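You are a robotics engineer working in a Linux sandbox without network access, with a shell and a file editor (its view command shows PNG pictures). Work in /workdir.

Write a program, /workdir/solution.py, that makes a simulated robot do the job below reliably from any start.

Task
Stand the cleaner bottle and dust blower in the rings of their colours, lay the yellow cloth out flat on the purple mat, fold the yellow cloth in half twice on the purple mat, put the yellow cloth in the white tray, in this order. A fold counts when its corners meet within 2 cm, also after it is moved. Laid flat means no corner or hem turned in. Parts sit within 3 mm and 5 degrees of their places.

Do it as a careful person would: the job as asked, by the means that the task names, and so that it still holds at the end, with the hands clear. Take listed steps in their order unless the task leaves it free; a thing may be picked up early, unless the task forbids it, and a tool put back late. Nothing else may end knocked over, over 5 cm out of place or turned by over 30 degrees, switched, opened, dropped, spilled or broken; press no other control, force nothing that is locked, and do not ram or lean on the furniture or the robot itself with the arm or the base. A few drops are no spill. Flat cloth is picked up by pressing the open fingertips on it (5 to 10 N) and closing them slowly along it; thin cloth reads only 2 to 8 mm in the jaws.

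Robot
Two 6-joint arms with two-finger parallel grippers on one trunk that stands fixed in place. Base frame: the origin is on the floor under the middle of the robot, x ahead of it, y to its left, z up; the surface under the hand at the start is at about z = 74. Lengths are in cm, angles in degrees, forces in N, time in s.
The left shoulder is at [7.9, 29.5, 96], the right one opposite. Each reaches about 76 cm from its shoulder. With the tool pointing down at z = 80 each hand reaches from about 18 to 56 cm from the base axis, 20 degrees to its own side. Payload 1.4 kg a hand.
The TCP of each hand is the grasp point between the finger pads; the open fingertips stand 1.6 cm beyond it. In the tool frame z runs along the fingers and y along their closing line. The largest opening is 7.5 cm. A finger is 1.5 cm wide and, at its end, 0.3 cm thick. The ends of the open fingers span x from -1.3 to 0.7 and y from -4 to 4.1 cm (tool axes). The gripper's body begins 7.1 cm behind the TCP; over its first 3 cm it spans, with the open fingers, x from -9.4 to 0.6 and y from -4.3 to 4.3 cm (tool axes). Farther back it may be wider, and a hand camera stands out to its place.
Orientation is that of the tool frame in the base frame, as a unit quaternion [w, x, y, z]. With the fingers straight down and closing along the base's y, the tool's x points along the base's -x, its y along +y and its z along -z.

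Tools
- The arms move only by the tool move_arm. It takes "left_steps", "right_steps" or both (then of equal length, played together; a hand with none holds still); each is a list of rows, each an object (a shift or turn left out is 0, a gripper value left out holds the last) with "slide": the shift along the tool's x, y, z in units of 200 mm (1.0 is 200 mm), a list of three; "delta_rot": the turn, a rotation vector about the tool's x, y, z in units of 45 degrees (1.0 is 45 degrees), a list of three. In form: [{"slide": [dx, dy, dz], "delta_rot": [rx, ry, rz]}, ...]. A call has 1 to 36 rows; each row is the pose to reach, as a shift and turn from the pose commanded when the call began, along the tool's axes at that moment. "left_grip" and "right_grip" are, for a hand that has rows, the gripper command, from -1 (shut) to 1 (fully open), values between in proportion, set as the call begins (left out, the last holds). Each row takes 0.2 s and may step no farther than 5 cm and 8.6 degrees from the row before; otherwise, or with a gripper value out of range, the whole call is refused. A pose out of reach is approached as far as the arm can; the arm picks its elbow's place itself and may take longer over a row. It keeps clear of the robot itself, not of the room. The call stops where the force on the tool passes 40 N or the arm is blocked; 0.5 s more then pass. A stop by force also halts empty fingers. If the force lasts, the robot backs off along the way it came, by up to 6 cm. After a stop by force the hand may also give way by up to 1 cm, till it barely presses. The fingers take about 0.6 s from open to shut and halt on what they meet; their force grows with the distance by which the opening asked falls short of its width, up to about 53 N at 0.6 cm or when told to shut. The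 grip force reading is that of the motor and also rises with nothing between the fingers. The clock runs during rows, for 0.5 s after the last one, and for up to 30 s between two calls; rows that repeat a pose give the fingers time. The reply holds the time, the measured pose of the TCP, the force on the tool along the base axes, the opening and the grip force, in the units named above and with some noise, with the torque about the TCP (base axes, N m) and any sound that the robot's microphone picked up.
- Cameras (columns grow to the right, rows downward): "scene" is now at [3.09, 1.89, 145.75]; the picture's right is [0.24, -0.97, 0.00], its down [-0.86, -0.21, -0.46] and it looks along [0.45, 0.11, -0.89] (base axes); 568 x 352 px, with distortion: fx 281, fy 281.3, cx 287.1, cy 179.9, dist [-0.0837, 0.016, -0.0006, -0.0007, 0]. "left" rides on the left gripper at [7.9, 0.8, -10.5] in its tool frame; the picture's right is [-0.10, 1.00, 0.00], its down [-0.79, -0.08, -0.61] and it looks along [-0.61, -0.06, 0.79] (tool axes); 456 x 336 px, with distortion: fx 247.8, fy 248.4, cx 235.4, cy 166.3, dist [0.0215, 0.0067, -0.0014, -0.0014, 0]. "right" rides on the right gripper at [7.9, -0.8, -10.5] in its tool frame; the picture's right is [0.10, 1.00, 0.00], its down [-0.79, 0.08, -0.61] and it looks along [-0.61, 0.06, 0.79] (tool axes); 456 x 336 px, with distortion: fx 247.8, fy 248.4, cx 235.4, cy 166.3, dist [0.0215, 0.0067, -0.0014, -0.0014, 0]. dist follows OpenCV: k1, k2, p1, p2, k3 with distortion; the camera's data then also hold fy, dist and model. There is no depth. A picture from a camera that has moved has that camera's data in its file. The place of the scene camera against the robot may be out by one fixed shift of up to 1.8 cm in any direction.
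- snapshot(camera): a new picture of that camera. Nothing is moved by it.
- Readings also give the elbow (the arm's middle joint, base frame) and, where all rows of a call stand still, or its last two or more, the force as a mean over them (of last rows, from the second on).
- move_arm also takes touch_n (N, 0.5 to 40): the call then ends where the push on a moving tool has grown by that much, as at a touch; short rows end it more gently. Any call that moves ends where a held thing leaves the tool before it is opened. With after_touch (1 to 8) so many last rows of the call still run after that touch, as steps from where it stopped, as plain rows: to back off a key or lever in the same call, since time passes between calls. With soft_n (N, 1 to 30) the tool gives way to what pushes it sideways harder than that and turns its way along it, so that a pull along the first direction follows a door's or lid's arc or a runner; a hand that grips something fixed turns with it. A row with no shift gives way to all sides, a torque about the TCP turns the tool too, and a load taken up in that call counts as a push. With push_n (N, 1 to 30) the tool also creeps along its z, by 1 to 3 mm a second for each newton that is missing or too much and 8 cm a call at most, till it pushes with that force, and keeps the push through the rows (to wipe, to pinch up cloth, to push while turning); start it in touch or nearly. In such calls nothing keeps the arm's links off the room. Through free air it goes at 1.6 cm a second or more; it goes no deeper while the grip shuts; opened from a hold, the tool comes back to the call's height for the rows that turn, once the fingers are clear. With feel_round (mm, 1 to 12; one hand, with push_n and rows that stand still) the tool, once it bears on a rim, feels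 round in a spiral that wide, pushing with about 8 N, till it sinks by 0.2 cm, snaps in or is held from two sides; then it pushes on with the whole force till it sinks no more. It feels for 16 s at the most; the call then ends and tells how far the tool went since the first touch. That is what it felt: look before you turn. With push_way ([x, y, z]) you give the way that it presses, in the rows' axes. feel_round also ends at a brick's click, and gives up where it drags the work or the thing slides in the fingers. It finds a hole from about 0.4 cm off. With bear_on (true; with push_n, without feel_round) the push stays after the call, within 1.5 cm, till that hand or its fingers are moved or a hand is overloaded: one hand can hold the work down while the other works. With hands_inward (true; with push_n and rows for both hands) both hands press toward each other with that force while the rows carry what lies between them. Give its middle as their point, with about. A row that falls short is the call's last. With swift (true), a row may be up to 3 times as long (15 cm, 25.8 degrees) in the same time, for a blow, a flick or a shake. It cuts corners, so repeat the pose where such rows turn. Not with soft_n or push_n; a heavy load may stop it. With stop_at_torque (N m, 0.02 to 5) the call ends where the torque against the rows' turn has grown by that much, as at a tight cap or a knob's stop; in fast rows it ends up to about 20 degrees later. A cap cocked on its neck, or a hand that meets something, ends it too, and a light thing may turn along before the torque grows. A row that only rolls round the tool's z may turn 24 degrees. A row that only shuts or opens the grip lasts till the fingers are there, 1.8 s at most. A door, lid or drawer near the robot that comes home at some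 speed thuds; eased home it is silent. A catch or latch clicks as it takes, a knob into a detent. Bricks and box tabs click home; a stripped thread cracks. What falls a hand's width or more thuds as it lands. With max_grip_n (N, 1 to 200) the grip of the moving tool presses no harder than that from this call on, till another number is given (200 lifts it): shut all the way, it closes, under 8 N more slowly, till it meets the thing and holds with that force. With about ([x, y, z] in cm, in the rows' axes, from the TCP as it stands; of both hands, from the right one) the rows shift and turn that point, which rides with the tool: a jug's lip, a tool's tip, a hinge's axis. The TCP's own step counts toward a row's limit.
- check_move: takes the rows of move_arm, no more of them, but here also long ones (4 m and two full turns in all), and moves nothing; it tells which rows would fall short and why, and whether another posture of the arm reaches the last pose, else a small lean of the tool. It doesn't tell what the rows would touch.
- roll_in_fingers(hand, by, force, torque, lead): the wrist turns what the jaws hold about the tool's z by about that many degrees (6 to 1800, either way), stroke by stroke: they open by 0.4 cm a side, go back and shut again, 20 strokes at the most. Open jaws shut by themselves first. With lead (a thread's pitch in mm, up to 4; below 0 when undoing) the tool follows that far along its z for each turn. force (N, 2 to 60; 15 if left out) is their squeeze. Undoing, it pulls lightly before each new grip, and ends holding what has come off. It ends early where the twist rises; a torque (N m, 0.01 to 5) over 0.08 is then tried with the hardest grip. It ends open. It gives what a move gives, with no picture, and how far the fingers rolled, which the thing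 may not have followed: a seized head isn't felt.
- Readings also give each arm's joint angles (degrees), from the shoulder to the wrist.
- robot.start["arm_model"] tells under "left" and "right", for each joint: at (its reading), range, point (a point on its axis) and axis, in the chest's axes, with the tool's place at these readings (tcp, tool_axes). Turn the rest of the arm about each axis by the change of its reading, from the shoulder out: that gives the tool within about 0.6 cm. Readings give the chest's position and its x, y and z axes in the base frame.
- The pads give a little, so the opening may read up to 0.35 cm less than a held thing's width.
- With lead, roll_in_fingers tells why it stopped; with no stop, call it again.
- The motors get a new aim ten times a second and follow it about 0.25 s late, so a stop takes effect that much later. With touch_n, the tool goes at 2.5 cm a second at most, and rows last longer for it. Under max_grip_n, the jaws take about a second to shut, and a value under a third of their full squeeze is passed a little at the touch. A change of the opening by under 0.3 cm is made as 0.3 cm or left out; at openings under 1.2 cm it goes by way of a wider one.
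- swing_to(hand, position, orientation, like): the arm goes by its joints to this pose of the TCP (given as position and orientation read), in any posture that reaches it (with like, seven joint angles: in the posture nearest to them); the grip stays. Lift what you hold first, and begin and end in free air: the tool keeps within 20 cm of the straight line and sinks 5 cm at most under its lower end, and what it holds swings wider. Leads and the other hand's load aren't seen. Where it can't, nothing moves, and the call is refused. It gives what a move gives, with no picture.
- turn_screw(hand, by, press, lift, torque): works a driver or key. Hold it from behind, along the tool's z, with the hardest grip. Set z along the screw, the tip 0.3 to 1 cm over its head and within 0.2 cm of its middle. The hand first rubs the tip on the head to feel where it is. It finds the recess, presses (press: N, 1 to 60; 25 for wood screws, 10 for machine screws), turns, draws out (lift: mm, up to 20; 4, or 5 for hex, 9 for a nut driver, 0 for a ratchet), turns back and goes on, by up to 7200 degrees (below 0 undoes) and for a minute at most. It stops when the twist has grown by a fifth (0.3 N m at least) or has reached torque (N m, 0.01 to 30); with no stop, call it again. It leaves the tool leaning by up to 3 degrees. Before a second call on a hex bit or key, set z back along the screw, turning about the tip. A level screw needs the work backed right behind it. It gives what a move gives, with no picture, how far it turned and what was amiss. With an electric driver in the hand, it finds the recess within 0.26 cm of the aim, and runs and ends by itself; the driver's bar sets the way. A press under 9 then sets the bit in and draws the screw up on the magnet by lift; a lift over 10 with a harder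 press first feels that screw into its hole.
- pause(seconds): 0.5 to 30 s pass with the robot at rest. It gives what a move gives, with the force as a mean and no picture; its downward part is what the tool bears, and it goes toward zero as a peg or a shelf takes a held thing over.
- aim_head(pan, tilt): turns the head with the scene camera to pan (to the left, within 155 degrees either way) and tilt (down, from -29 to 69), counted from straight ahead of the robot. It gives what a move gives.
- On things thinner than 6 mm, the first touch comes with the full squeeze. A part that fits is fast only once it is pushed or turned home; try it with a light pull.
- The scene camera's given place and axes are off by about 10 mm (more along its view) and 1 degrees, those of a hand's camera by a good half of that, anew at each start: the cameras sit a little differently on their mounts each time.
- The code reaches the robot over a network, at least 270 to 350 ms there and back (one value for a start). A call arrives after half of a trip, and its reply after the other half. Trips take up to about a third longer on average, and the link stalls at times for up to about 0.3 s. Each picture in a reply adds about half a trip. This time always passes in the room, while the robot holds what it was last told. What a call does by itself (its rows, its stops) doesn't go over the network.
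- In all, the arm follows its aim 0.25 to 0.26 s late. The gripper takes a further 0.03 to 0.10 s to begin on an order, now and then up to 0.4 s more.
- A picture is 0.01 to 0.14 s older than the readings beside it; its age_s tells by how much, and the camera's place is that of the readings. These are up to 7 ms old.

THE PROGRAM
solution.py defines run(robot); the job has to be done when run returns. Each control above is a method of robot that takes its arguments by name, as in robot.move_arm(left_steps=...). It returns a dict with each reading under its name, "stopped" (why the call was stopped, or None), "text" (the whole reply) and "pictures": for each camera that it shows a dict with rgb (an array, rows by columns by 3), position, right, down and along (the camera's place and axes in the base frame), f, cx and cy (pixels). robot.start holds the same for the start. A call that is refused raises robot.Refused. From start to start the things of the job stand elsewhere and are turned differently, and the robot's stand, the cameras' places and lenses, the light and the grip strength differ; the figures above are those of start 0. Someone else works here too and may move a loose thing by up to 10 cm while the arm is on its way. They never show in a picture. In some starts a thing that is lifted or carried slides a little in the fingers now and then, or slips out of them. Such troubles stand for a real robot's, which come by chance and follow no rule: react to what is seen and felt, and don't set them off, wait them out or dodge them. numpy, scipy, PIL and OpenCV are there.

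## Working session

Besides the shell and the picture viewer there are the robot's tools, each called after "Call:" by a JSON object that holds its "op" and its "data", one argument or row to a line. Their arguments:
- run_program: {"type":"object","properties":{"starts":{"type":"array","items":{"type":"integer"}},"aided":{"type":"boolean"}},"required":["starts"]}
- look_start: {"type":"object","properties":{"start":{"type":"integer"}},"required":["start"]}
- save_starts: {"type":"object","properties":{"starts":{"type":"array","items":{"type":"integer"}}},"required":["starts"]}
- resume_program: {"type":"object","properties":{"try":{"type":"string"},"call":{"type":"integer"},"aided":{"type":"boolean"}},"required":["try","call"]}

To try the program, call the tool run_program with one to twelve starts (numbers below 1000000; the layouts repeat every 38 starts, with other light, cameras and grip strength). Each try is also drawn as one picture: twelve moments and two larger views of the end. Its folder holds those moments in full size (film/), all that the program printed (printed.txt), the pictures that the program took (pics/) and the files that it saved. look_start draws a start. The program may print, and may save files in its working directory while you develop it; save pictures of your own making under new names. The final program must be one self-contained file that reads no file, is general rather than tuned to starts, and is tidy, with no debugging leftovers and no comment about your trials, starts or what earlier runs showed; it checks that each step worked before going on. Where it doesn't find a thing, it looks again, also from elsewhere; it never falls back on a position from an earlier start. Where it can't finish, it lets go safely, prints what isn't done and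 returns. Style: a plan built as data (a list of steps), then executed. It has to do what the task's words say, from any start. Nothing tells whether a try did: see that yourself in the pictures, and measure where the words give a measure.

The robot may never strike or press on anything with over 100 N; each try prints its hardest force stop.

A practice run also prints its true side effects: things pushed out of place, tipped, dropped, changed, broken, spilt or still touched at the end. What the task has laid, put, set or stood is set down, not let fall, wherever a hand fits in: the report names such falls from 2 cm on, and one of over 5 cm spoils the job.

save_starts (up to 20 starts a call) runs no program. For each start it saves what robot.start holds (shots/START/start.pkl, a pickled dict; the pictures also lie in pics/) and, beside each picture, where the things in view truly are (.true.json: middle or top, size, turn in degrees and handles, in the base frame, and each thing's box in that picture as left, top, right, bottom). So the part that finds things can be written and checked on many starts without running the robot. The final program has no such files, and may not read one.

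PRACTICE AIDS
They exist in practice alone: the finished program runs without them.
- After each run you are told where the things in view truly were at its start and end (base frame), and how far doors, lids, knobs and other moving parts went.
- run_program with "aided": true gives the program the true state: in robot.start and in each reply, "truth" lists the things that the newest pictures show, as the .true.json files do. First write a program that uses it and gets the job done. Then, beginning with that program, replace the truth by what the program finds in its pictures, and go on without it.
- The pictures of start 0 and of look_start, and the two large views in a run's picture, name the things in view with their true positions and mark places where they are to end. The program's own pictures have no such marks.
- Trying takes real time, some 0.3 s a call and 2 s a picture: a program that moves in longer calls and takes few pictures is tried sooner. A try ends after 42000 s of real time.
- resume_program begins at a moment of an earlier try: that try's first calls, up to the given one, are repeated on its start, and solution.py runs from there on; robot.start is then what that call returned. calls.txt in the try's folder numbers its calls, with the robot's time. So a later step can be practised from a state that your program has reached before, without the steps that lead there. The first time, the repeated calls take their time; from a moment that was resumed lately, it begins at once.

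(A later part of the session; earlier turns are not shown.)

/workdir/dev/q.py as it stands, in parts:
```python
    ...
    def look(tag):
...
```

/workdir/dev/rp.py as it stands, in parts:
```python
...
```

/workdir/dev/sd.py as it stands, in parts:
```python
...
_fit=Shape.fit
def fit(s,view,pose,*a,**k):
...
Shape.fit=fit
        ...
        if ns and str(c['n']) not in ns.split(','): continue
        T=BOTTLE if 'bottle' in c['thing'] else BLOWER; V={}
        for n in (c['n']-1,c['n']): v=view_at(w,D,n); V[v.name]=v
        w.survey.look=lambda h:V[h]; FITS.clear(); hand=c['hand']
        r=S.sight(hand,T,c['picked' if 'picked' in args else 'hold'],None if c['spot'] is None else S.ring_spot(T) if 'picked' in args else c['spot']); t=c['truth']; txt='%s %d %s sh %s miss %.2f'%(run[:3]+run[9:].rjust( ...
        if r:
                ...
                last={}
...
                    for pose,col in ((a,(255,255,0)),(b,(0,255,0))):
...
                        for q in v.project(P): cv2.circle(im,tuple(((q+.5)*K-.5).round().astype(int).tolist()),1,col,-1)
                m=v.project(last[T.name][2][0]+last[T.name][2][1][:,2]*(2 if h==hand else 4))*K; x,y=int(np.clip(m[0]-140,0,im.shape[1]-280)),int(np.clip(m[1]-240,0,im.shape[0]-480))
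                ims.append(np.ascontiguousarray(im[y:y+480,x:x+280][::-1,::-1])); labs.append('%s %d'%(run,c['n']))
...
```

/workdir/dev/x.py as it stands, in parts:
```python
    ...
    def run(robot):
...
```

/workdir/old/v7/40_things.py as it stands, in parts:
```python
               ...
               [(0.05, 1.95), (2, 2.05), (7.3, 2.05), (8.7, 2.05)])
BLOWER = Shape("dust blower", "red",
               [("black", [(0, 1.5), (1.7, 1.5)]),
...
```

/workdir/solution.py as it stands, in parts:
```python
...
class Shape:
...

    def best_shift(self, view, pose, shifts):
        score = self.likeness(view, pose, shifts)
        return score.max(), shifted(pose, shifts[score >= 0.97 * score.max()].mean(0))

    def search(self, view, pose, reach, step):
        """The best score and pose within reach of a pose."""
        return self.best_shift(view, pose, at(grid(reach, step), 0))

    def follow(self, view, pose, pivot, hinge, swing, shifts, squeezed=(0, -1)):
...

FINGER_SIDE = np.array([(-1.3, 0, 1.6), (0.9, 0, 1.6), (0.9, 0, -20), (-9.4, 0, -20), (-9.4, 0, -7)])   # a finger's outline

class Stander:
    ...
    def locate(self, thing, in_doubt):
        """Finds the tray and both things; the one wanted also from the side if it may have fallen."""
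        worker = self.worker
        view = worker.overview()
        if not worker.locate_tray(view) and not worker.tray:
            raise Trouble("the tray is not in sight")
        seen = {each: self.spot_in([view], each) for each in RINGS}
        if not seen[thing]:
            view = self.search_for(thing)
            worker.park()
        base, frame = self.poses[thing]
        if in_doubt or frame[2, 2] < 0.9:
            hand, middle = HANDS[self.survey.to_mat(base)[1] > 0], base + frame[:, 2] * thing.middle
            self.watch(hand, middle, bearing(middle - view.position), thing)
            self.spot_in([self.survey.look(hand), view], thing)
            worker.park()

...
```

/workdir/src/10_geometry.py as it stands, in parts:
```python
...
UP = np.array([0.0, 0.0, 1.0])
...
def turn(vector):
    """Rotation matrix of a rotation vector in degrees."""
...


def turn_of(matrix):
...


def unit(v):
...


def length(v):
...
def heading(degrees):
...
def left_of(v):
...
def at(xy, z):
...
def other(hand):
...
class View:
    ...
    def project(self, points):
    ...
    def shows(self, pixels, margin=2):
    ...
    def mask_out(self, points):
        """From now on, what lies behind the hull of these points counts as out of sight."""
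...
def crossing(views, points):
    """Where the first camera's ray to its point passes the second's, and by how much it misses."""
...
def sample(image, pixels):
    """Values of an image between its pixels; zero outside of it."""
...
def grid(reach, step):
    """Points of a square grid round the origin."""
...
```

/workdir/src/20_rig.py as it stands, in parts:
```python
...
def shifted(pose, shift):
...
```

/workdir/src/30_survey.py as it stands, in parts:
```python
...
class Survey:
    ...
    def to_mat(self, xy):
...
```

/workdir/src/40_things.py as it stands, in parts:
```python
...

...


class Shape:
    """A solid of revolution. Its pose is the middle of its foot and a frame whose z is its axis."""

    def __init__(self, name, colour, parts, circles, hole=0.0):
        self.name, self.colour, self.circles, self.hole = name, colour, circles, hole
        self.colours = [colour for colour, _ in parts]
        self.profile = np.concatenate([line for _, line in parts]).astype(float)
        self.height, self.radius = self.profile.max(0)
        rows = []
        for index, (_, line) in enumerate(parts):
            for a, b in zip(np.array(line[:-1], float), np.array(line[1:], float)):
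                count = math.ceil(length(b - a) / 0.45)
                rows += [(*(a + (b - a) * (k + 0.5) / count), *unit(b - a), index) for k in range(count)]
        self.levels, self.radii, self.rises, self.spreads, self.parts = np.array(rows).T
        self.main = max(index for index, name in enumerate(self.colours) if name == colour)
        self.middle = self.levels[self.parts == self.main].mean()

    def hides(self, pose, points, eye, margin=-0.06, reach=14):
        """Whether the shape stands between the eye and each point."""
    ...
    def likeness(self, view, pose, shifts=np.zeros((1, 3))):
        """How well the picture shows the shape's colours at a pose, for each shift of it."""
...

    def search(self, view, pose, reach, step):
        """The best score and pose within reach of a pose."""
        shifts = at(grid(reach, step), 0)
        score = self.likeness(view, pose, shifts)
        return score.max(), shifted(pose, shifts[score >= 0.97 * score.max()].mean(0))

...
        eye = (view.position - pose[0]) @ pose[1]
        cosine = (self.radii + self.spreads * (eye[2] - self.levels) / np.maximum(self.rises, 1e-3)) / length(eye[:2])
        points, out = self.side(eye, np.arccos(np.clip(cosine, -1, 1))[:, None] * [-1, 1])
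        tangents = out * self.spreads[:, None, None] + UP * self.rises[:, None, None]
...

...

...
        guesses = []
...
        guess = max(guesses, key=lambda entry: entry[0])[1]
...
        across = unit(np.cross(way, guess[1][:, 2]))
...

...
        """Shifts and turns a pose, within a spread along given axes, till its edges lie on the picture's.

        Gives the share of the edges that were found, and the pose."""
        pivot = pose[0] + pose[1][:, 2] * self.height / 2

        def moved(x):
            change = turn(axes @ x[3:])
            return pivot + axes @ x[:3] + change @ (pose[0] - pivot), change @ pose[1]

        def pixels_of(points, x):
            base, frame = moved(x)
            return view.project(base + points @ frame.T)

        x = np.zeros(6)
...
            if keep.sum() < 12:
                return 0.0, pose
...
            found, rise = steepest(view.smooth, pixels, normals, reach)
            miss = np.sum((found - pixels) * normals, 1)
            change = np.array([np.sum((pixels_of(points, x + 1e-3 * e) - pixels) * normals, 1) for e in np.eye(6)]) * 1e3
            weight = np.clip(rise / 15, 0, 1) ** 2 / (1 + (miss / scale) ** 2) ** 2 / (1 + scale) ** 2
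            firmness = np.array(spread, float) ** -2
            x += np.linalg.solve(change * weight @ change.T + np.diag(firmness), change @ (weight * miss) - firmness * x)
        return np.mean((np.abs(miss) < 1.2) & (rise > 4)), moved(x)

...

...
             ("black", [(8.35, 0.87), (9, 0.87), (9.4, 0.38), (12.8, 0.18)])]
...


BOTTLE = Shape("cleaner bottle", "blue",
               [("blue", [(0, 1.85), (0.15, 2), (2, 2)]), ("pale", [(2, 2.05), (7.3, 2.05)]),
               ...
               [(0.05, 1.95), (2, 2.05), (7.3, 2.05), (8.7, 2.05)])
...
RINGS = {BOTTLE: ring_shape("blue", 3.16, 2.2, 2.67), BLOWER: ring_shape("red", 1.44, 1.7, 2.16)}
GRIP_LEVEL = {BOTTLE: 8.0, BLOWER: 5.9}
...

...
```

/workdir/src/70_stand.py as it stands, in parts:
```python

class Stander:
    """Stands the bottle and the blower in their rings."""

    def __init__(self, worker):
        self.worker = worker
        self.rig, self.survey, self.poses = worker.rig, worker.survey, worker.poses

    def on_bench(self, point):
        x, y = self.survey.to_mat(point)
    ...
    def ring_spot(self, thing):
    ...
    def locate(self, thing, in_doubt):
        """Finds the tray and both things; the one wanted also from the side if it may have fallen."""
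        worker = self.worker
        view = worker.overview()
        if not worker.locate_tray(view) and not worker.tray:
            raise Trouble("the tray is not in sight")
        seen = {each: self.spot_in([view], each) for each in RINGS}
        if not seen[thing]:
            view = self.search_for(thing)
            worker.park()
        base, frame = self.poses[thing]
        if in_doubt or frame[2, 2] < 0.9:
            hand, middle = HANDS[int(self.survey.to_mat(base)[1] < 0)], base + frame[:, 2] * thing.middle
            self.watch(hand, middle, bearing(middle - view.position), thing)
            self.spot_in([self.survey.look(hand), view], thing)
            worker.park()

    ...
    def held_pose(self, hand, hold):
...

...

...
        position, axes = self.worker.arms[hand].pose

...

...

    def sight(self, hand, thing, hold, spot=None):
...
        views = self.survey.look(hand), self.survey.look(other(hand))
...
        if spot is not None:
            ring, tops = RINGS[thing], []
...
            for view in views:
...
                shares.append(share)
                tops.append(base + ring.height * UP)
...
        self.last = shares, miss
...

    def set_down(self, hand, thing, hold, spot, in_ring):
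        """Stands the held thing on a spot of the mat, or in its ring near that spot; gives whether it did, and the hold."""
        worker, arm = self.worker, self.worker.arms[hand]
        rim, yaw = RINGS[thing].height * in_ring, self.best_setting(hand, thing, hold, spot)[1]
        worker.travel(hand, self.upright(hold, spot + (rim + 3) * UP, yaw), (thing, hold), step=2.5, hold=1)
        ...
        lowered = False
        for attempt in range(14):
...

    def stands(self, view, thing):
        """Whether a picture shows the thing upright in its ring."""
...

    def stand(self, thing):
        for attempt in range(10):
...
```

View /workdir/view/a.png

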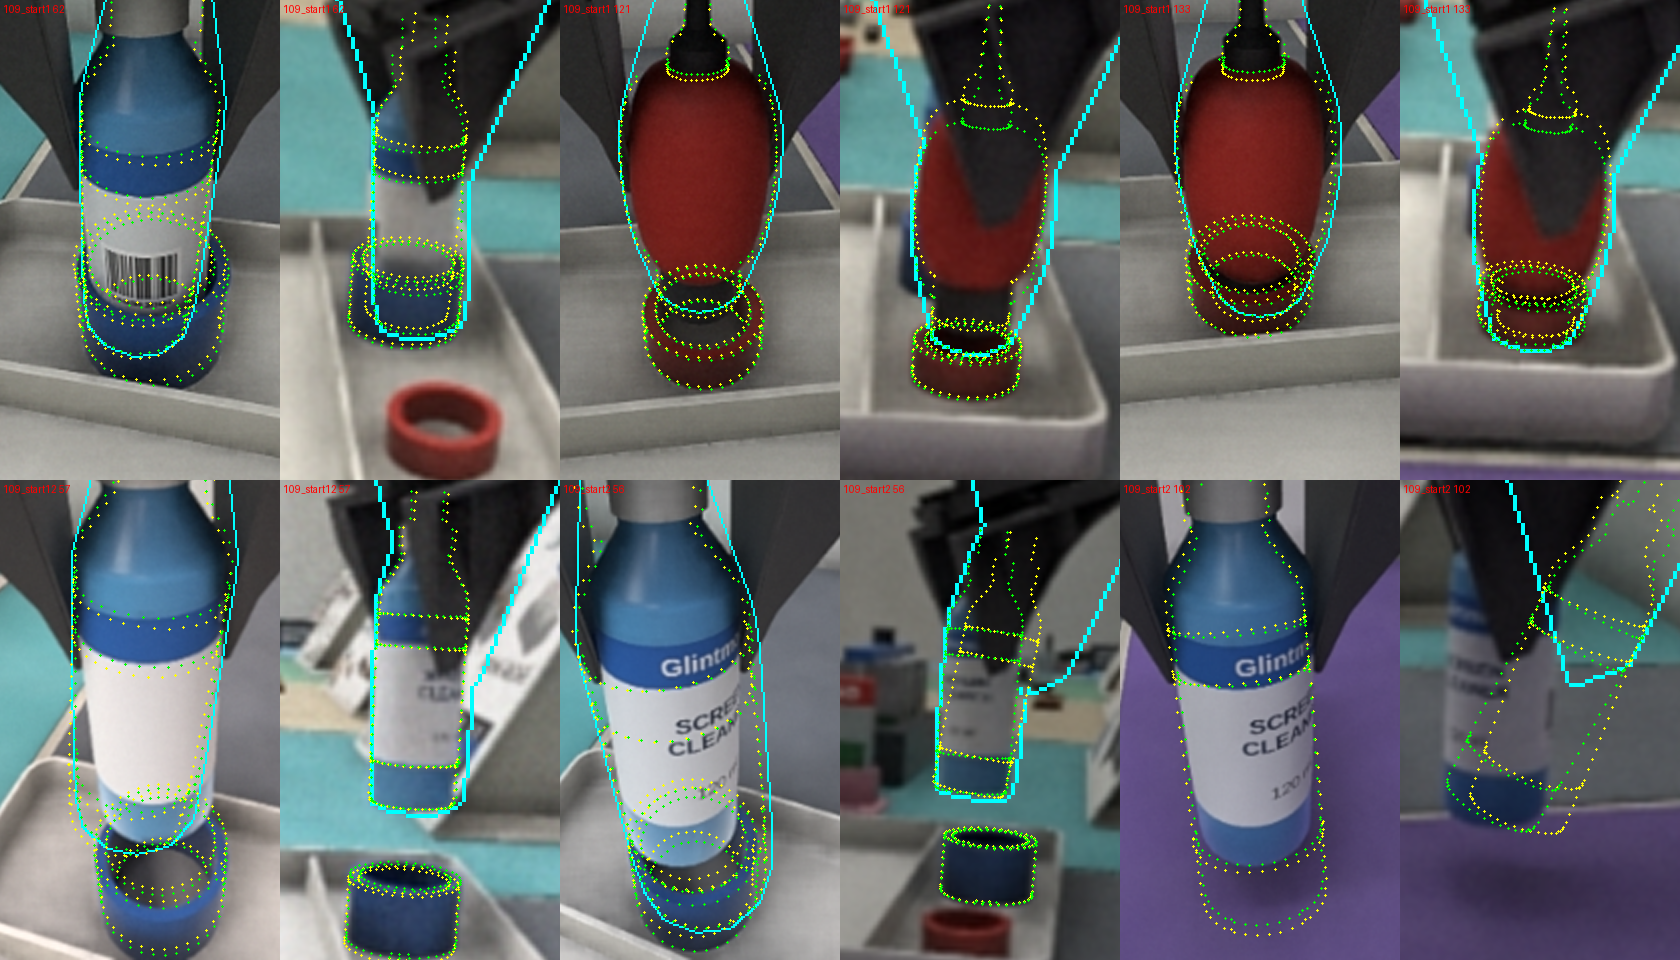

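```bash
cd /workdir && python - <<'EOF'
p='src/40_things.py'; s=open(p).read()
a=s.index('    def follow(self'); b=s.index('    def fit(self')
s=s[:a]+'''    def edges(self, view, pose):
        """Points of the outline and the sharp circles that a camera sees, in the shape's frame, and their normals in the picture."""
        eye = (view.position - pose[0]) @ pose[1]
        cosine = (self.radii + self.spreads * (eye[2] - self.levels) / np.maximum(self.rises, 1e-3)) / length(eye[:2])
        points, out = self.side(eye, np.arccos(np.clip(cosine, -1, 1))[:, None] * [-1, 1])
        tangents = out * self.spreads[:, None, None] + UP * self.rises[:, None, None]
        keep, ring = np.abs(cosine) < 0.98, at([heading(a) for a in range(0, 360, 10)], 0)
        points = np.vstack([points[keep].reshape(-1, 3)] + [ring * radius + UP * level for level, radius in self.circles])
        tangents = np.vstack([tangents[keep].reshape(-1, 3)] + [np.cross(UP, ring)] * len(self.circles))
        spots = pose[0] + points @ pose[1].T
        seen = ~self.hides(pose, spots, view.position)
        return points[seen], unit(left_of(view.project(spots + 0.01 * tangents @ pose[1].T) - view.project(spots)))[seen]

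    def sharpness(self, view, pose, shifts):
        """How well the shape's edges lie on edges of the picture, for each shift of it."""
        points, normals = self.edges(view, pose)
        pixels = view.project(pose[0] + points @ pose[1].T + shifts[:, None])
        rise = length(sample(view.smooth, pixels + 1.5 * normals) - sample(view.smooth, pixels - 1.5 * normals))
        return np.where(view.shows(pixels), rise / (rise + 15), 0.3).mean(1)

    def follow(self, view, poses, shifts):
        """Fits the likeliest of some poses, each with any of the shifts; gives the share of edges found, and the pose."""
        guesses = []
        for pose in poses:
            score = self.sharpness(view, pose, shifts) * (1 + self.likeness(view, pose, shifts))
            guesses.append((score.max(), shifted(pose, shifts[score.argmax()])))
        guess = max(guesses, key=lambda entry: entry[0])[1]
        way = unit(guess[0] - view.position)
        across = unit(np.cross(way, guess[1][:, 2]))
        spread = [1, 1, 0.5, 0.3, 0.3, 0.3] if len(poses) == 1 else [1, 1, 0.5, 1, 1, 5]
        return self.fit(view, guess, spread, np.c_[across, np.cross(way, across), way], FIT_STAGES[2:])

'''+s[b:]
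a=s.index('    def fit(self'); b=s.index('            found, rise = steepest')
s=s[:a]+'''    def fit(self, view, pose, spread, axes=np.eye(3), stages=FIT_STAGES):
        """Shifts and turns a pose, within a spread along given axes, till its edges lie on the picture's.

        Gives the share of the edges that were found, and the pose."""
        pivot = pose[0] + pose[1][:, 2] * self.height / 2

        def moved(x):
            change = turn(axes @ x[3:])
            return pivot + axes @ x[:3] + change @ (pose[0] - pivot), change @ pose[1]

        def pixels_of(points, x):
            base, frame = moved(x)
            return view.project(base + points @ frame.T)

        x = np.zeros(6)
        for reach, scale in stages:
            points, normals = self.edges(view, moved(x))
            keep = view.shows(pixels_of(points, x), 4)
            if keep.sum() < 12:
                return 0.0, pose
            points, normals = points[keep], normals[keep]
            pixels = pixels_of(points, x)
'''+s[b:]
s=s.replace('''class Shape:''','''FIT_STAGES = [(8, 5), (6, 3), (4, 2), (3, 1.2), (2, 0.8), (2, 0.6)]     # pixels: how far an edge is sought, and may miss


class Shape:''')
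a=s.index('BLOWER = Shape('); b=s.index('RINGS = ')
s=s[:a]+'''BLOWER = blower_shape(1.0)
'''+s[b:]
s=s.replace('''BOTTLE = Shape(''','''def blower_shape(girth):
    bulb = np.array([(2, 1.9), (2.5, 2.14), (3, 2.27), (4, 2.4), (5, 2.44), (6, 2.4), (7, 2.25), (7.5, 2.1), (8, 1.75)]) * [1, girth]
    parts = [("black", [(0, 1.5), (1.7, 1.5)]), ("red", [(1.7, 1.55), *bulb, (8.35, 0.9)]),
             ("black", [(8.35, 0.87), (9, 0.87), (9.4, 0.38), (12.8, 0.18)])]
    return Shape("dust blower", "red", parts, [(0, 1.5), (8.35, 0.87)])


BOTTLE = Shape(''')
a=s.index('SQUEEZED = '); b=s.index('\n',a)
s=s[:a]+'SQUEEZED = {BOTTLE: BOTTLE, BLOWER: blower_shape(0.92)}     # as they look between the fingers'+s[b:]
s=s.replace('''    def best_shift(self, view, pose, shifts):
        score = self.likeness(view, pose, shifts)
        return score.max(), shifted(pose, shifts[score >= 0.97 * score.max()].mean(0))

    def search(self, view, pose, reach, step):
        """The best score and pose within reach of a pose."""
        return self.best_shift(view, pose, at(grid(reach, step), 0))
''','''    def search(self, view, pose, reach, step):
        """The best score and pose within reach of a pose."""
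        shifts = at(grid(reach, step), 0)
        score = self.likeness(view, pose, shifts)
        return score.max(), shifted(pose, shifts[score >= 0.97 * score.max()].mean(0))
''')
open(p,'w').write(s)

p='src/70_stand.py'; s=open(p).read()
a=s.index('FINGER_SIDE ='); b=s.index('class Stander'); s=s[:a]+s[b:]
s=s.replace("HANDS[self.survey.to_mat(base)[1] > 0]","HANDS[int(self.survey.to_mat(base)[1] < 0)]")
a=s.index('    def sight(self'); b=s.index('    def set_down(self')
s=s[:a]+'''    def see_hold(self, hand, views, thing, hold):
        """The hold as the hand's own picture and one from the side show it, and the shares of edges found.

        The thing may have slid or swung between the fingers. The second camera is put where it agrees with the first."""
        own, side = views
        position, axes = self.worker.arms[hand].pose

        def swung(pose, hinge, angles):
            return [(position + change @ (pose[0] - position), change @ pose[1]) for change in turn(np.outer(angles, hinge))]

        held = self.held_pose(hand, hold)
        aside = thing.follow(side, swung(held, axes[:, 1], range(-48, 49, 6)), grid(6, 0.4) @ side.axes.T[:2])
        base, frame = swung(held, axes[:, 1], [turn_of(aside[1][1] @ held[1].T) @ axes[:, 1]])[0]
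        slides = np.array([-slide * frame[:, 2] + y * axes[:, 1] for slide in np.arange(-1.2, 4, 0.15) for y in (-0.2, 0, 0.2)])
        ahead = SQUEEZED[thing].follow(own, swung((base, frame), axes[:, 0], range(-16, 17, 2)), slides)
        side.position = side.position + ahead[1][0] - aside[1][0]
        base, frame = ahead[1]
        axis = unit(np.cross(np.cross(base - own.position, frame[:, 2]), np.cross(base - side.position, aside[1][1][:, 2])))
        frame = turn(np.degrees(np.cross(frame[:, 2], axis * np.sign(axis @ frame[:, 2])))) @ frame
        return ((base - position) @ axes, axes.T @ frame), [ahead[0], aside[0]]

    def sight(self, hand, thing, hold, spot=None):
        """The hold, and the place of the ring near a spot, as the cameras of both hands show them; None if they are in doubt."""
        views = self.survey.look(hand), self.survey.look(other(hand))
        (hold, shares), miss = self.see_hold(hand, views, thing, hold), 0
        if spot is not None:
            ring, tops = RINGS[thing], []
            hull = SQUEEZED[thing].hull(self.held_pose(hand, hold))
            for view in views:
                view.mask_out(hull[hull[:, 2] > spot[2] + ring.height])
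                share, (base, _) = ring.follow(view, [(spot, np.eye(3))], grid(3, 0.2) @ view.axes.T[:2])
                shares.append(share)
                tops.append(base + ring.height * UP)
            top, miss = crossing(views, tops)
            spot = top - ring.height * UP
        self.last = shares, miss
        return (hold, spot) if min(shares) > 0.3 and abs(miss) < 0.5 else None

'''+s[b:]
a=s.index('    def stands(self'); b=s.index('    def stand(self')
s=s[:a]+'''    def stands(self, view, thing):
        """Whether a picture shows the thing upright in its ring."""
        ring, shifts = RINGS[thing], grid(4, 0.2) @ view.axes.T[:2]
        share, pose = thing.follow(view, [(self.poses[thing][0], np.eye(3))], shifts)
        hull = thing.hull(pose)
        view.mask_out(hull[hull[:, 2] > pose[0][2] + ring.height])
        ring_share, seat = ring.follow(view, [pose], shifts / 2)
        self.last = share, ring_share, length(np.cross(seat[0] - pose[0], unit(seat[0] - view.position)))
        return min(share, ring_share) > 0.4 and length(np.cross(seat[0] - pose[0], unit(seat[0] - view.position))) < 0.6

'''+s[b:]
open(p,'w').write(s)
p='dev/sd.py'; s=open(p).read()
s=s.replace("P=s.edges((v.position-pose[0])@pose[1],(0,-1))[0]@pose[1].T+pose[0]; P=P[~s.hides(pose,P,v.position)]","P=s.edges(v,pose)[0]@pose[1].T+pose[0]")
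s=s.replace("r=_fit(s,view,pose,*a,**k); FITS.append((s,view,pose,r[1])); return r","r=_fit(s,view,pose,*a,**k); FITS.append((s,view,pose,r[1],view.position)); return r")
s=s.replace("for s,view,a,b in FITS:\n                    if view is v: last[s]=a,b","for s,view,a,b,e in FITS:\n                    if view is v: last[s.name]=s,shifted(a,v.position-e),shifted(b,v.position-e)")
s=s.replace("for s,(a,b) in last.items():","for s,a,b in last.values():").replace("last[T][1][0]+last[T][1][1]","last[T.name][2][0]+last[T.name][2][1]")
s=s.replace("c['picked' if 'picked' in args else 'hold'],c['spot'])","c['picked' if 'picked' in args else 'hold'],None if c['spot'] is None else S.ring_spot(T) if 'picked' in args else c['spot'])")
open(p,'w').write(s)
EOF
grep -n "cover=" src/*.py; time python dev/sd.py picked 109_
```

```text
109 1 62 tle sh [0.49 0.42 0.59 0.44] miss 1.30
109 1 66 tle sh [0.65 0.56 0.82 0.68] miss -0.26 hold [ 3.4 -0. 7.4] tilt [9. 3.] true 6 h 4.2 ERR [ 0.34 -0.06 -0.57]
109 1 69 tle sh [0.67 0.54 0.87 0.67] miss -0.17 hold [ 3.2 -0. 7.4] tilt [9. 3.] true 6 h 5.3 ERR [ 0.31 -0.1 -0.3 ]
109 1 75 tle sh [0.54 0.59 0.86 0.71] miss -0.30 hold [ 3.7 -0. 7.3] tilt [5. 0.] true 1 h 3.4 ERR [ 0.26 -0.02 -0.52]
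109 1 78 tle sh [0.48 0.45 0.53 0.47] miss 1.22
109 1 82 tle sh [0.67 0.56 0.83 0.64] miss -0.19 hold [ 3.4 -0. 7.4] tilt [8. 3.] true 6 h 4.2 ERR [ 0.34 -0.09 -0.47]
109 1 85 tle sh [0.7 0.6 0.89 0.55] miss -0.29 hold [ 3.2 -0. 7.4] tilt [8. 3.] true 6 h 7.2 ERR [ 0.31 -0.04 -0.25]
109 1 88 tle sh [0.58 0.58 0.84 0.64] miss -0.28 hold [ 3.6 -0. 7.3] tilt [ 6. -0.] true 1 h 3.7 ERR [ 0.34 -0.12 -0.56]
109 1 94 tle sh [0.65 0.58 0.88 0.64] miss -0.04 hold [ 3.5 -0. 7.4] tilt [5. 0.] true 1 h 4.1 ERR [ 0.25 -0.05 -0.3 ]
109 1 97 tle sh [0.42 0.45 0.53 0.45] miss 1.23
109 1 133 wer sh [0.36 0.36 0.89 0.31] miss 0.61
109 12 57 tle sh [0.37 0.46 0.67 0.92] miss 1.05
109 12 60 tle sh [0.36 0.35 0.64 0.89] miss 1.18
109 12 63 tle sh [0.37 0.43 0.73 0.89] miss 1.08
109 12 66 tle sh [0.34 0.49 0.68 0.86] miss 0.91
109 12 69 tle sh [0.7 0.62 0.81 0.93] miss -0.30 hold [2.5 0.1 7.2] tilt [-1. -0.] true 1 h 5.6 ERR [-0.22 -0.25 -0.08]
109 12 72 tle sh [0.71 0.65 0.8 0.92] miss -0.33 hold [2.5 0.1 7.2] tilt [-1. -0.] true 2 h 6.3 ERR [-0.32 -0.22 -0.06]
109 12 75 tle sh [0.37 0.47 0.67 0.85] miss 1.40
109 12 78 tle sh [0.75 0.61 0.78 0.89] miss -0.34 hold [2.5 0.1 7.2] tilt [-1. -0.] true 2 h 5.6 ERR [-0.27 -0.25 -0.05]
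109 12 81 tle sh [0.79 0.65 0.78 0.86] miss -0.30 hold [2.5 0. 7.1] tilt [-1. -0.] true 2 h 6.3 ERR [-0.36 -0.22 -0. ]
109 12 84 tle sh [0.33 0.54 0.7 0.8 ] miss 1.37
109 12 87 tle sh [0.71 0.64 0.78 0.86] miss -0.28 hold [2.5 0.1 7.2] tilt [-1. -0.] true 2 h 5.7 ERR [-0.32 -0.26 -0.06]
109 12 90 tle sh [0.46 0.5 0.72 0.9 ] miss 0.66
109 12 93 tle sh [0.35 0.46 0.67 0.87] miss 0.73
109 12 96 tle sh [0.38 0.42 0.65 0.9 ] miss 1.05
109 12 106 tle sh [0.3 0.36] miss 0.00
109 2 68 tle sh [0.67 0.66 0.58 0.75] miss 0.11 hold [ 2.7 -0.1 7.3] tilt [-0. -0.] true 1 h 5.2 ERR [-0.3 -0.11 0.04]
109 2 71 tle sh [0.64 0.71 0.63 0.66] miss 0.25 hold [ 2.6 -0.2 7.4] tilt [-0. 0.] true 1 h 6.0 ERR [-0.27 -0.1 0.14]
109 2 89 tle sh [0.68 0.71 0.6 0.72] miss 0.19 hold [ 2.7 -0.2 7.3] tilt [0. 0.] true 1 h 5.9 ERR [-0.25 -0.11 0.08]
109 2 102 tle sh [0.41 0.48] miss 0.00 hold [-0.3 0.3 6.7] tilt [-23. -2.] true 1
109 21 56 tle sh [0.8 0.66 0.81 0.46] miss -0.00 hold [3.3 0.1 7.6] tilt [ 3. -0.] true 1 h 5.5 ERR [ 0.26 -0.07 -0.27]
109 21 62 tle sh [0.3 0.49 0.49 0.56] miss 1.39
109 21 68 tle sh [0.41 0.42 0.6 0.57] miss 1.78
109 21 74 tle sh [0.46 0.46 0.57 0.74] miss 1.68
109 21 77 tle sh [0.34 0.42 0.62 0.69] miss 2.01
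109 21 80 tle sh [0.38 0.49 0.68 0.71] miss 2.27
109 34 59 tle sh [0.78 0.49 0.74 0.86] miss -0.14 hold [3.2 0. 7.7] tilt [ 1. -0.] true 1 h 4.4 ERR [ 0.29 -0.03 -0.23]
109 34 62 tle sh [0.74 0.65 0.84 0.85] miss 0.05 hold [3.4 0. 7.7] tilt [ 4. -0.] true 1 h 5.0 ERR [ 0.33 -0.02 -0.01]
109 34 65 tle sh [0.74 0.63 0.85 0.86] miss 0.05 hold [3.4 0. 7.7] tilt [ 4. -0.] true 1 h 5.9 ERR [ 0.37 -0.01 -0.11]
109 34 77 tle sh [0.78 0.49 0.75 0.85] miss -0.05 hold [3.2 0. 7.7] tilt [ 1. -0.] true 1 h 4.4 ERR [ 0.29 -0.03 -0.22]
109 34 83 tle sh [0.4 0.46 0.58 0.71] miss 2.15
109 34 92 tle sh [0.45 0.45 0.59 0.79] miss 2.10
109 8 56 tle sh [0.56 0.65 0.67 0.39] miss 0.28 hold [3.7 0.2 7.3] tilt [ 4. -1.] true 0 h 4.9 ERR [ 0.48 -0.11 -0.43]
109 8 59 tle sh [0.42 0.6 0.57 0.57] miss 2.06
109 8 65 tle sh [0.45 0.52 0.59 0.54] miss 1.94
109 8 68 tle sh [0.59 0.7 0.71 0.44] miss 0.29 hold [3.6 0.2 7.3] tilt [6. 4.] true 6 h 5.1 ERR [ 0.44 -0.11 -0.49]
109 8 71 tle sh [0.58 0.69 0.6 0.44] miss 0.37 hold [3.7 0.2 7.3] tilt [7. 4.] true 6 h 6.0 ERR [ 0.54 -0.07 -0.46]
109 8 74 tle sh [0.44 0.56 0.48 0.53] miss 2.00
109 8 77 tle sh [0.42 0.55 0.61 0.56] miss 1.81
109 8 80 tle sh [0.55 0.69 0.85 0.38] miss -0.78
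109 8 83 tle sh [0.5 0.68 0.96 0.41] miss -0.85
109 8 86 tle sh [0.45 0.49 0.58 0.38] miss 1.77
109 8 89 tle sh [0.56 0.69 0.87 0.4 ] miss -0.93
109 8 92 tle sh [0.5 0.67 0.98 0.36] miss -0.54
109 8 95 tle sh [0.44 0.47 0.63 0.55] miss 1.82
60 mean [ 0.06 -0.05 -0.11] std [0.24 0.08 0.18]
real	1m27.062s
user	1m27.439s
sys	0m3.442s
```

```bash
cd /workdir && python dev/sd.py picked draw 109_start1:62,75 109_start12:57,72 109_start8:59,71 >/dev/null
```

```text
(no output)
```

View /workdir/view/a.png

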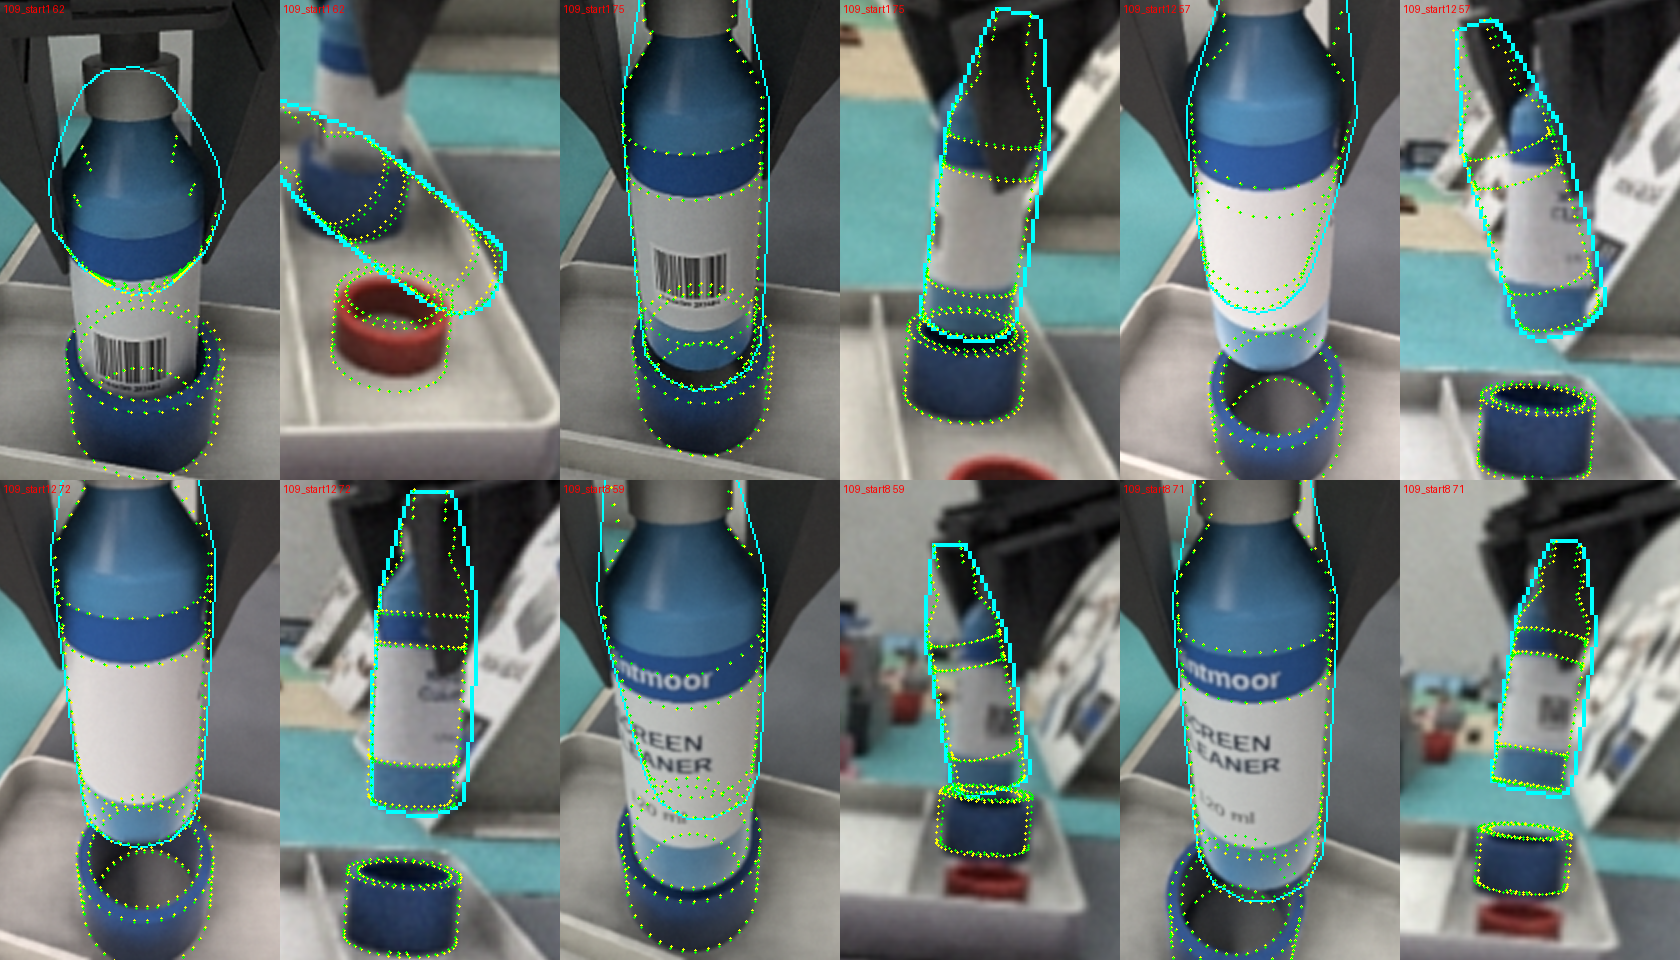

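```bash
cd /workdir && python - <<'EOF'
p='src/40_things.py'; s=open(p).read()
s=s.replace('''    def __init__(self, name, colour, parts, circles, hole=0.0):
        self.name, self.colour, self.circles, self.hole = name, colour, circles, hole
''','''    def __init__(self, name, colour, parts, circles, hole=0.0, seen_up_to=math.inf):
        self.name, self.colour, self.hole = name, colour, hole
        self.circles = [circle for circle in circles if circle[0] < seen_up_to]
''')
s=s.replace("= np.array(rows).T\n","= np.array([row for row in rows if row[0] < seen_up_to]).T\n")
s=s.replace("self.main = max(index for index, name in enumerate(self.colours) if name == colour)","self.main = max(index for index, name in enumerate(self.colours) if name == colour and index in self.parts)")
a=s.index('def blower_shape'); b=s.index('RINGS = ')
s=s[:a]+'''def bottle_shape(**options):
    parts = [("blue", [(0, 1.85), (0.15, 2), (2, 2)]), ("pale", [(2, 2.05), (7.3, 2.05)]),
             ("blue", [(7.3, 2.05), (8.7, 2.05), (9.7, 2), (11.3, 1.05), (11.6, 1.05)]),
             ("pale", [(11.6, 1.2), (12.8, 1.2), (12.81, 0.73), (14.4, 0.73)])]
    return Shape("cleaner bottle", "blue", parts, [(0.05, 1.95), (2, 2.05), (7.3, 2.05), (8.7, 2.05)], **options)


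def blower_shape(girth=1.0, **options):
    bulb = np.array([(2, 1.9), (2.5, 2.14), (3, 2.27), (4, 2.4), (5, 2.44), (6, 2.4), (7, 2.25), (7.5, 2.1), (8, 1.75)]) * [1, girth]
    parts = [("black", [(0, 1.5), (1.7, 1.5)]), ("red", [(1.7, 1.55), *bulb, (8.35, 0.9)]),
             ("black", [(8.35, 0.87), (9, 0.87), (9.4, 0.38), (12.8, 0.18)])]
    return Shape("dust blower", "red", parts, [(0, 1.5), (8.35, 0.87)], **options)


BOTTLE, BLOWER = bottle_shape(), blower_shape()
'''+s[b:]
a=s.index('SQUEEZED = '); b=s.index('\n',a)
s=s[:a]+'''HELD_AHEAD = {BOTTLE: BOTTLE, BLOWER: blower_shape(0.92)}       # as they look between the fingers, and from beside a finger
HELD_ASIDE = {BOTTLE: bottle_shape(seen_up_to=7.4), BLOWER: blower_shape(seen_up_to=6.2)}'''+s[b:]
s=s.replace("else [1, 1, 0.5, 1, 1, 5]","else [1, 1, 0.5, 3, 3, 5]")
open(p,'w').write(s)
p='src/70_stand.py'; s=open(p).read()
s=s.replace("aside = thing.follow(","aside = HELD_ASIDE[thing].follow(").replace("SQUEEZED[","HELD_AHEAD[")
s=s.replace('''        base, frame = swung(held, axes[:, 1], [turn_of(aside[1][1] @ held[1].T) @ axes[:, 1]])[0]
        slides = np.array([-slide * frame[:, 2] + y * axes[:, 1] for slide in np.arange(-1.2, 4, 0.15) for y in (-0.2, 0, 0.2)])
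        ahead = HELD_AHEAD[thing].follow(own, swung((base, frame), axes[:, 0], range(-16, 17, 2)), slides)
''','''        pitched = swung(held, axes[:, 1], turn_of(aside[1][1] @ held[1].T) @ axes[:, 1] + np.array([-3, 0, 3]))
        slides = np.array([-slide * aside[1][1][:, 2] + y * axes[:, 1] for slide in np.arange(-1.2, 4, 0.15) for y in (-0.2, 0, 0.2)])
        ahead = HELD_AHEAD[thing].follow(own, [pose for each in pitched for pose in swung(each, axes[:, 0], range(-12, 13, 2))], slides)
''')
open(p,'w').write(s)
p='dev/sd.py'; s=open(p).read()
s=s.replace("        T=BOTTLE if","        if run.startswith('109') and c['truth']['centre'][2]<(84.9 if 'bottle' in c['thing'] else 82.4) and c['spot'] is not None: continue\n        T=BOTTLE if")
open(p,'w').write(s)
EOF
cat > dev/sdall.sh <<'EOF'
cd /workdir; ls runs | grep -E "^($1)_" | xargs -P2 -n1 python dev/sd.py picked 
EOF
export OMP_NUM_THREADS=1; time bash dev/sdall.sh 109
```

```text
109 1 59 tle sh [0.86 0.79 0.79 0.59] miss 0.19 hold [ 3. -0.1 7.5] tilt [6. 2.] true 3 h 3.6 ERR [ 0.73 -0.06 -0.3 ]
109 1 66 tle sh [0.87 0.65 0.83 0.69] miss 0.12 hold [ 3. -0. 7.4] tilt [10. 3.] true 6 h 4.4 ERR [ 0.74 -0.1 -0.39]
109 1 75 tle sh [0.87 0.71 0.84 0.65] miss 0.07 hold [ 3.1 -0. 7.4] tilt [3. 0.] true 1 h 3.6 ERR [ 0.45 -0.03 -0.27]
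109 1 82 tle sh [0.87 0.65 0.82 0.64] miss 0.19 hold [ 3.1 -0.1 7.5] tilt [10. 3.] true 6 h 4.4 ERR [ 0.77 -0.13 -0.31]
109 1 88 tle sh [0.86 0.71 0.81 0.71] miss 0.30 hold [ 3.1 -0.1 7.4] tilt [ 6. -0.] true 1 h 4.1 ERR [ 0.69 -0.16 -0.18]
16 mean [ 0.23 -0.03 -0.16] std [0.31 0.07 0.11]
109 12 57 tle sh [0.82 0.77 0.79 0.92] miss -0.21 hold [2.4 0. 7.2] tilt [-1. -0.] true 1 h 6.5 ERR [-0.17 -0.3 -0.07]
109 12 60 tle sh [0.76 0.74 0.77 0.9 ] miss -0.18 hold [2.4 0.1 7.2] tilt [-1. -0.] true 1 h 5.5 ERR [-0.14 -0.27 0.05]
109 12 63 tle sh [0.74 0.8 0.78 0.89] miss -0.20 hold [2.3 0. 7.2] tilt [-1. -0.] true 1 h 6.3 ERR [-0.15 -0.25 -0.03]
109 12 66 tle sh [0.54 0.76 0.8 0.89] miss -0.23 hold [2.4 0.1 7.1] tilt [-1. -1.] true 2 h 7.1 ERR [-0.22 -0.33 0.05]
109 12 69 tle sh [0.8 0.73 0.81 0.92] miss -0.21 hold [2.4 0. 7.2] tilt [-1. -0.] true 1 h 5.7 ERR [-0.14 -0.25 -0.05]
109 12 72 tle sh [0.78 0.8 0.8 0.93] miss -0.24 hold [2.4 0. 7.2] tilt [-1. -0.] true 2 h 6.3 ERR [-0.22 -0.23 -0.08]
109 12 75 tle sh [0.81 0.79 0.8 0.92] miss -0.31 hold [2.5 0. 7.2] tilt [ 0. -0.] true 2 h 7.2 ERR [-0.22 -0.32 0.08]
109 12 78 tle sh [0.77 0.76 0.78 0.89] miss -0.21 hold [2.4 0.1 7.2] tilt [-1. -0.] true 2 h 5.7 ERR [-0.13 -0.25 0.01]
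109 12 81 tle sh [0.76 0.81 0.78 0.85] miss -0.25 hold [2.4 0. 7.2] tilt [-1. -0.] true 2 h 6.3 ERR [-0.28 -0.22 0.01]
109 12 84 tle sh [0.8 0.76 0.83 0.85] miss -0.26 hold [2.4 0. 7.2] tilt [-0. -0.] true 2 h 7.2 ERR [-0.28 -0.32 0.13]
109 12 87 tle sh [0.74 0.74 0.78 0.86] miss -0.26 hold [2.5 0.1 7.2] tilt [-1. -0.] true 2 h 5.7 ERR [-0.31 -0.26 -0.07]
109 12 90 tle sh [0.81 0.79 0.78 0.89] miss -0.28 hold [2.5 0. 7.2] tilt [ 0. -0.] true 2 h 6.4 ERR [-0.2 -0.24 0.02]
109 12 93 tle sh [0.79 0.81 0.86 0.89] miss -0.32 hold [2.4 0. 7.2] tilt [ 0. -0.] true 2 h 7.2 ERR [-0.27 -0.34 0.01]
109 12 96 tle sh [0.81 0.79 0.77 0.91] miss -0.20 hold [2.4 0.1 7.2] tilt [-1. -0.] true 2 h 5.7 ERR [-0.26 -0.26 0.05]
14 mean [-0.21 -0.27  0.01] std [0.06 0.04 0.06]
109 21 65 tle sh [0.82 0.77 0.9 0.67] miss -0.09 hold [3.2 0. 7.5] tilt [ 4. -1.] true 1 h 6.9 ERR [ 0.65 -0.11 -0.19]
109 21 71 tle sh [0.86 0.85 0.91 0.32] miss 0.21 hold [3.1 0.1 7.5] tilt [ 1. -1.] true 1 h 6.0 ERR [ 0.37 -0.15 -0.18]
109 21 83 tle sh [0.85 0.64 0.89 0.71] miss -0.03 hold [3.2 0.1 7.5] tilt [ 2. -8.] true 8 h 7.0 ERR [ 0.45 -0.07 -0.12]
14 mean [ 0.06 -0.07 -0.06] std [0.23 0.04 0.1 ]
109 2 59 tle sh [0.72 0.85 0.51 0.65] miss 0.13 hold [ 2.7 -0.2 7.4] tilt [0. 0.] true 1 h 5.1 ERR [-0.27 -0.07 0.02]
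109 2 68 tle sh [0.66 0.83 0.58 0.67] miss 0.15 hold [ 2.7 -0.1 7.4] tilt [0. 0.] true 1 h 5.3 ERR [-0.37 -0.09 0.09]
14 mean [-0.19 -0.05  0.05] std [0.07 0.04 0.05]
109 34 65 tle sh [0.86 0.67 0.86 0.86] miss -0.07 hold [3.3 0. 7.7] tilt [ 5. -1.] true 1 h 5.8 ERR [ 0.59 -0.03 -0.21]
109 34 74 tle sh [0.85 0.73 0.84 0.83] miss 0.12 hold [3.3 0. 7.7] tilt [ 6. -1.] true 1 h 6.1 ERR [ 0.63 -0.05 -0.1 ]
14 mean [ 0.18  0.   -0.01] std [0.18 0.04 0.09]
109 8 59 tle sh [0.82 0.86 0.87 0.41] miss 0.10 hold [3.4 0.1 7.3] tilt [ 2. -0.] true 2 h 3.5 ERR [ 0.31 0.03 -0.25]
109 8 62 tle sh [0.87 0.79 0.76 0.46] miss 0.22 hold [3.4 0.1 7.2] tilt [ 4. -0.] true 1 h 6.1 ERR [ 0.5 0.03 -0.14]
109 8 65 tle sh [0.86 0.86 0.82 0.53] miss 0.16 hold [3.4 0.1 7.2] tilt [7. 5.] true 6 h 4.5 ERR [ 0.53 -0.09 -0.1 ]
109 8 74 tle sh [0.88 0.85 0.88 0.57] miss 0.34 hold [3.4 0.1 7.3] tilt [0. 1.] true 1 h 3.5 ERR [ 0.41 -0.02 -0.41]
109 8 83 tle sh [0.82 0.76 0.92 0.42] miss 0.17 hold [3.4 0.1 7.3] tilt [2. 1.] true 1 h 6.6 ERR [ 0.35 0.01 -0.23]
109 8 89 tle sh [0.82 0.81 0.87 0.41] miss 0.21 hold [3.4 0.1 7.2] tilt [1. 1.] true 1 h 5.6 ERR [ 0.4 -0. -0.31]
109 8 92 tle sh [0.76 0.72 0.9 0.48] miss 0.34 hold [3.4 0.1 7.2] tilt [5. 1.] true 1 h 6.9 ERR [ 0.62 0.02 -0.09]
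109 8 95 tle sh [0.87 0.74 0.8 0.41] miss 0.30 hold [3.4 0.1 7.3] tilt [1. 0.] true 0 h 4.3 ERR [ 0.27 0.04 -0.13]
14 mean [ 0.28 -0.01 -0.17] std [0.2  0.04 0.12]
real	0m37.701s
user	1m10.041s
sys	0m1.499s
```

```bash
cd /workdir && python dev/sd.py picked draw 109_start1:66 109_start12:57,93 109_start8:62 109_start34:74 109_start2:68 >/dev/null
```

```text
(no output)
```

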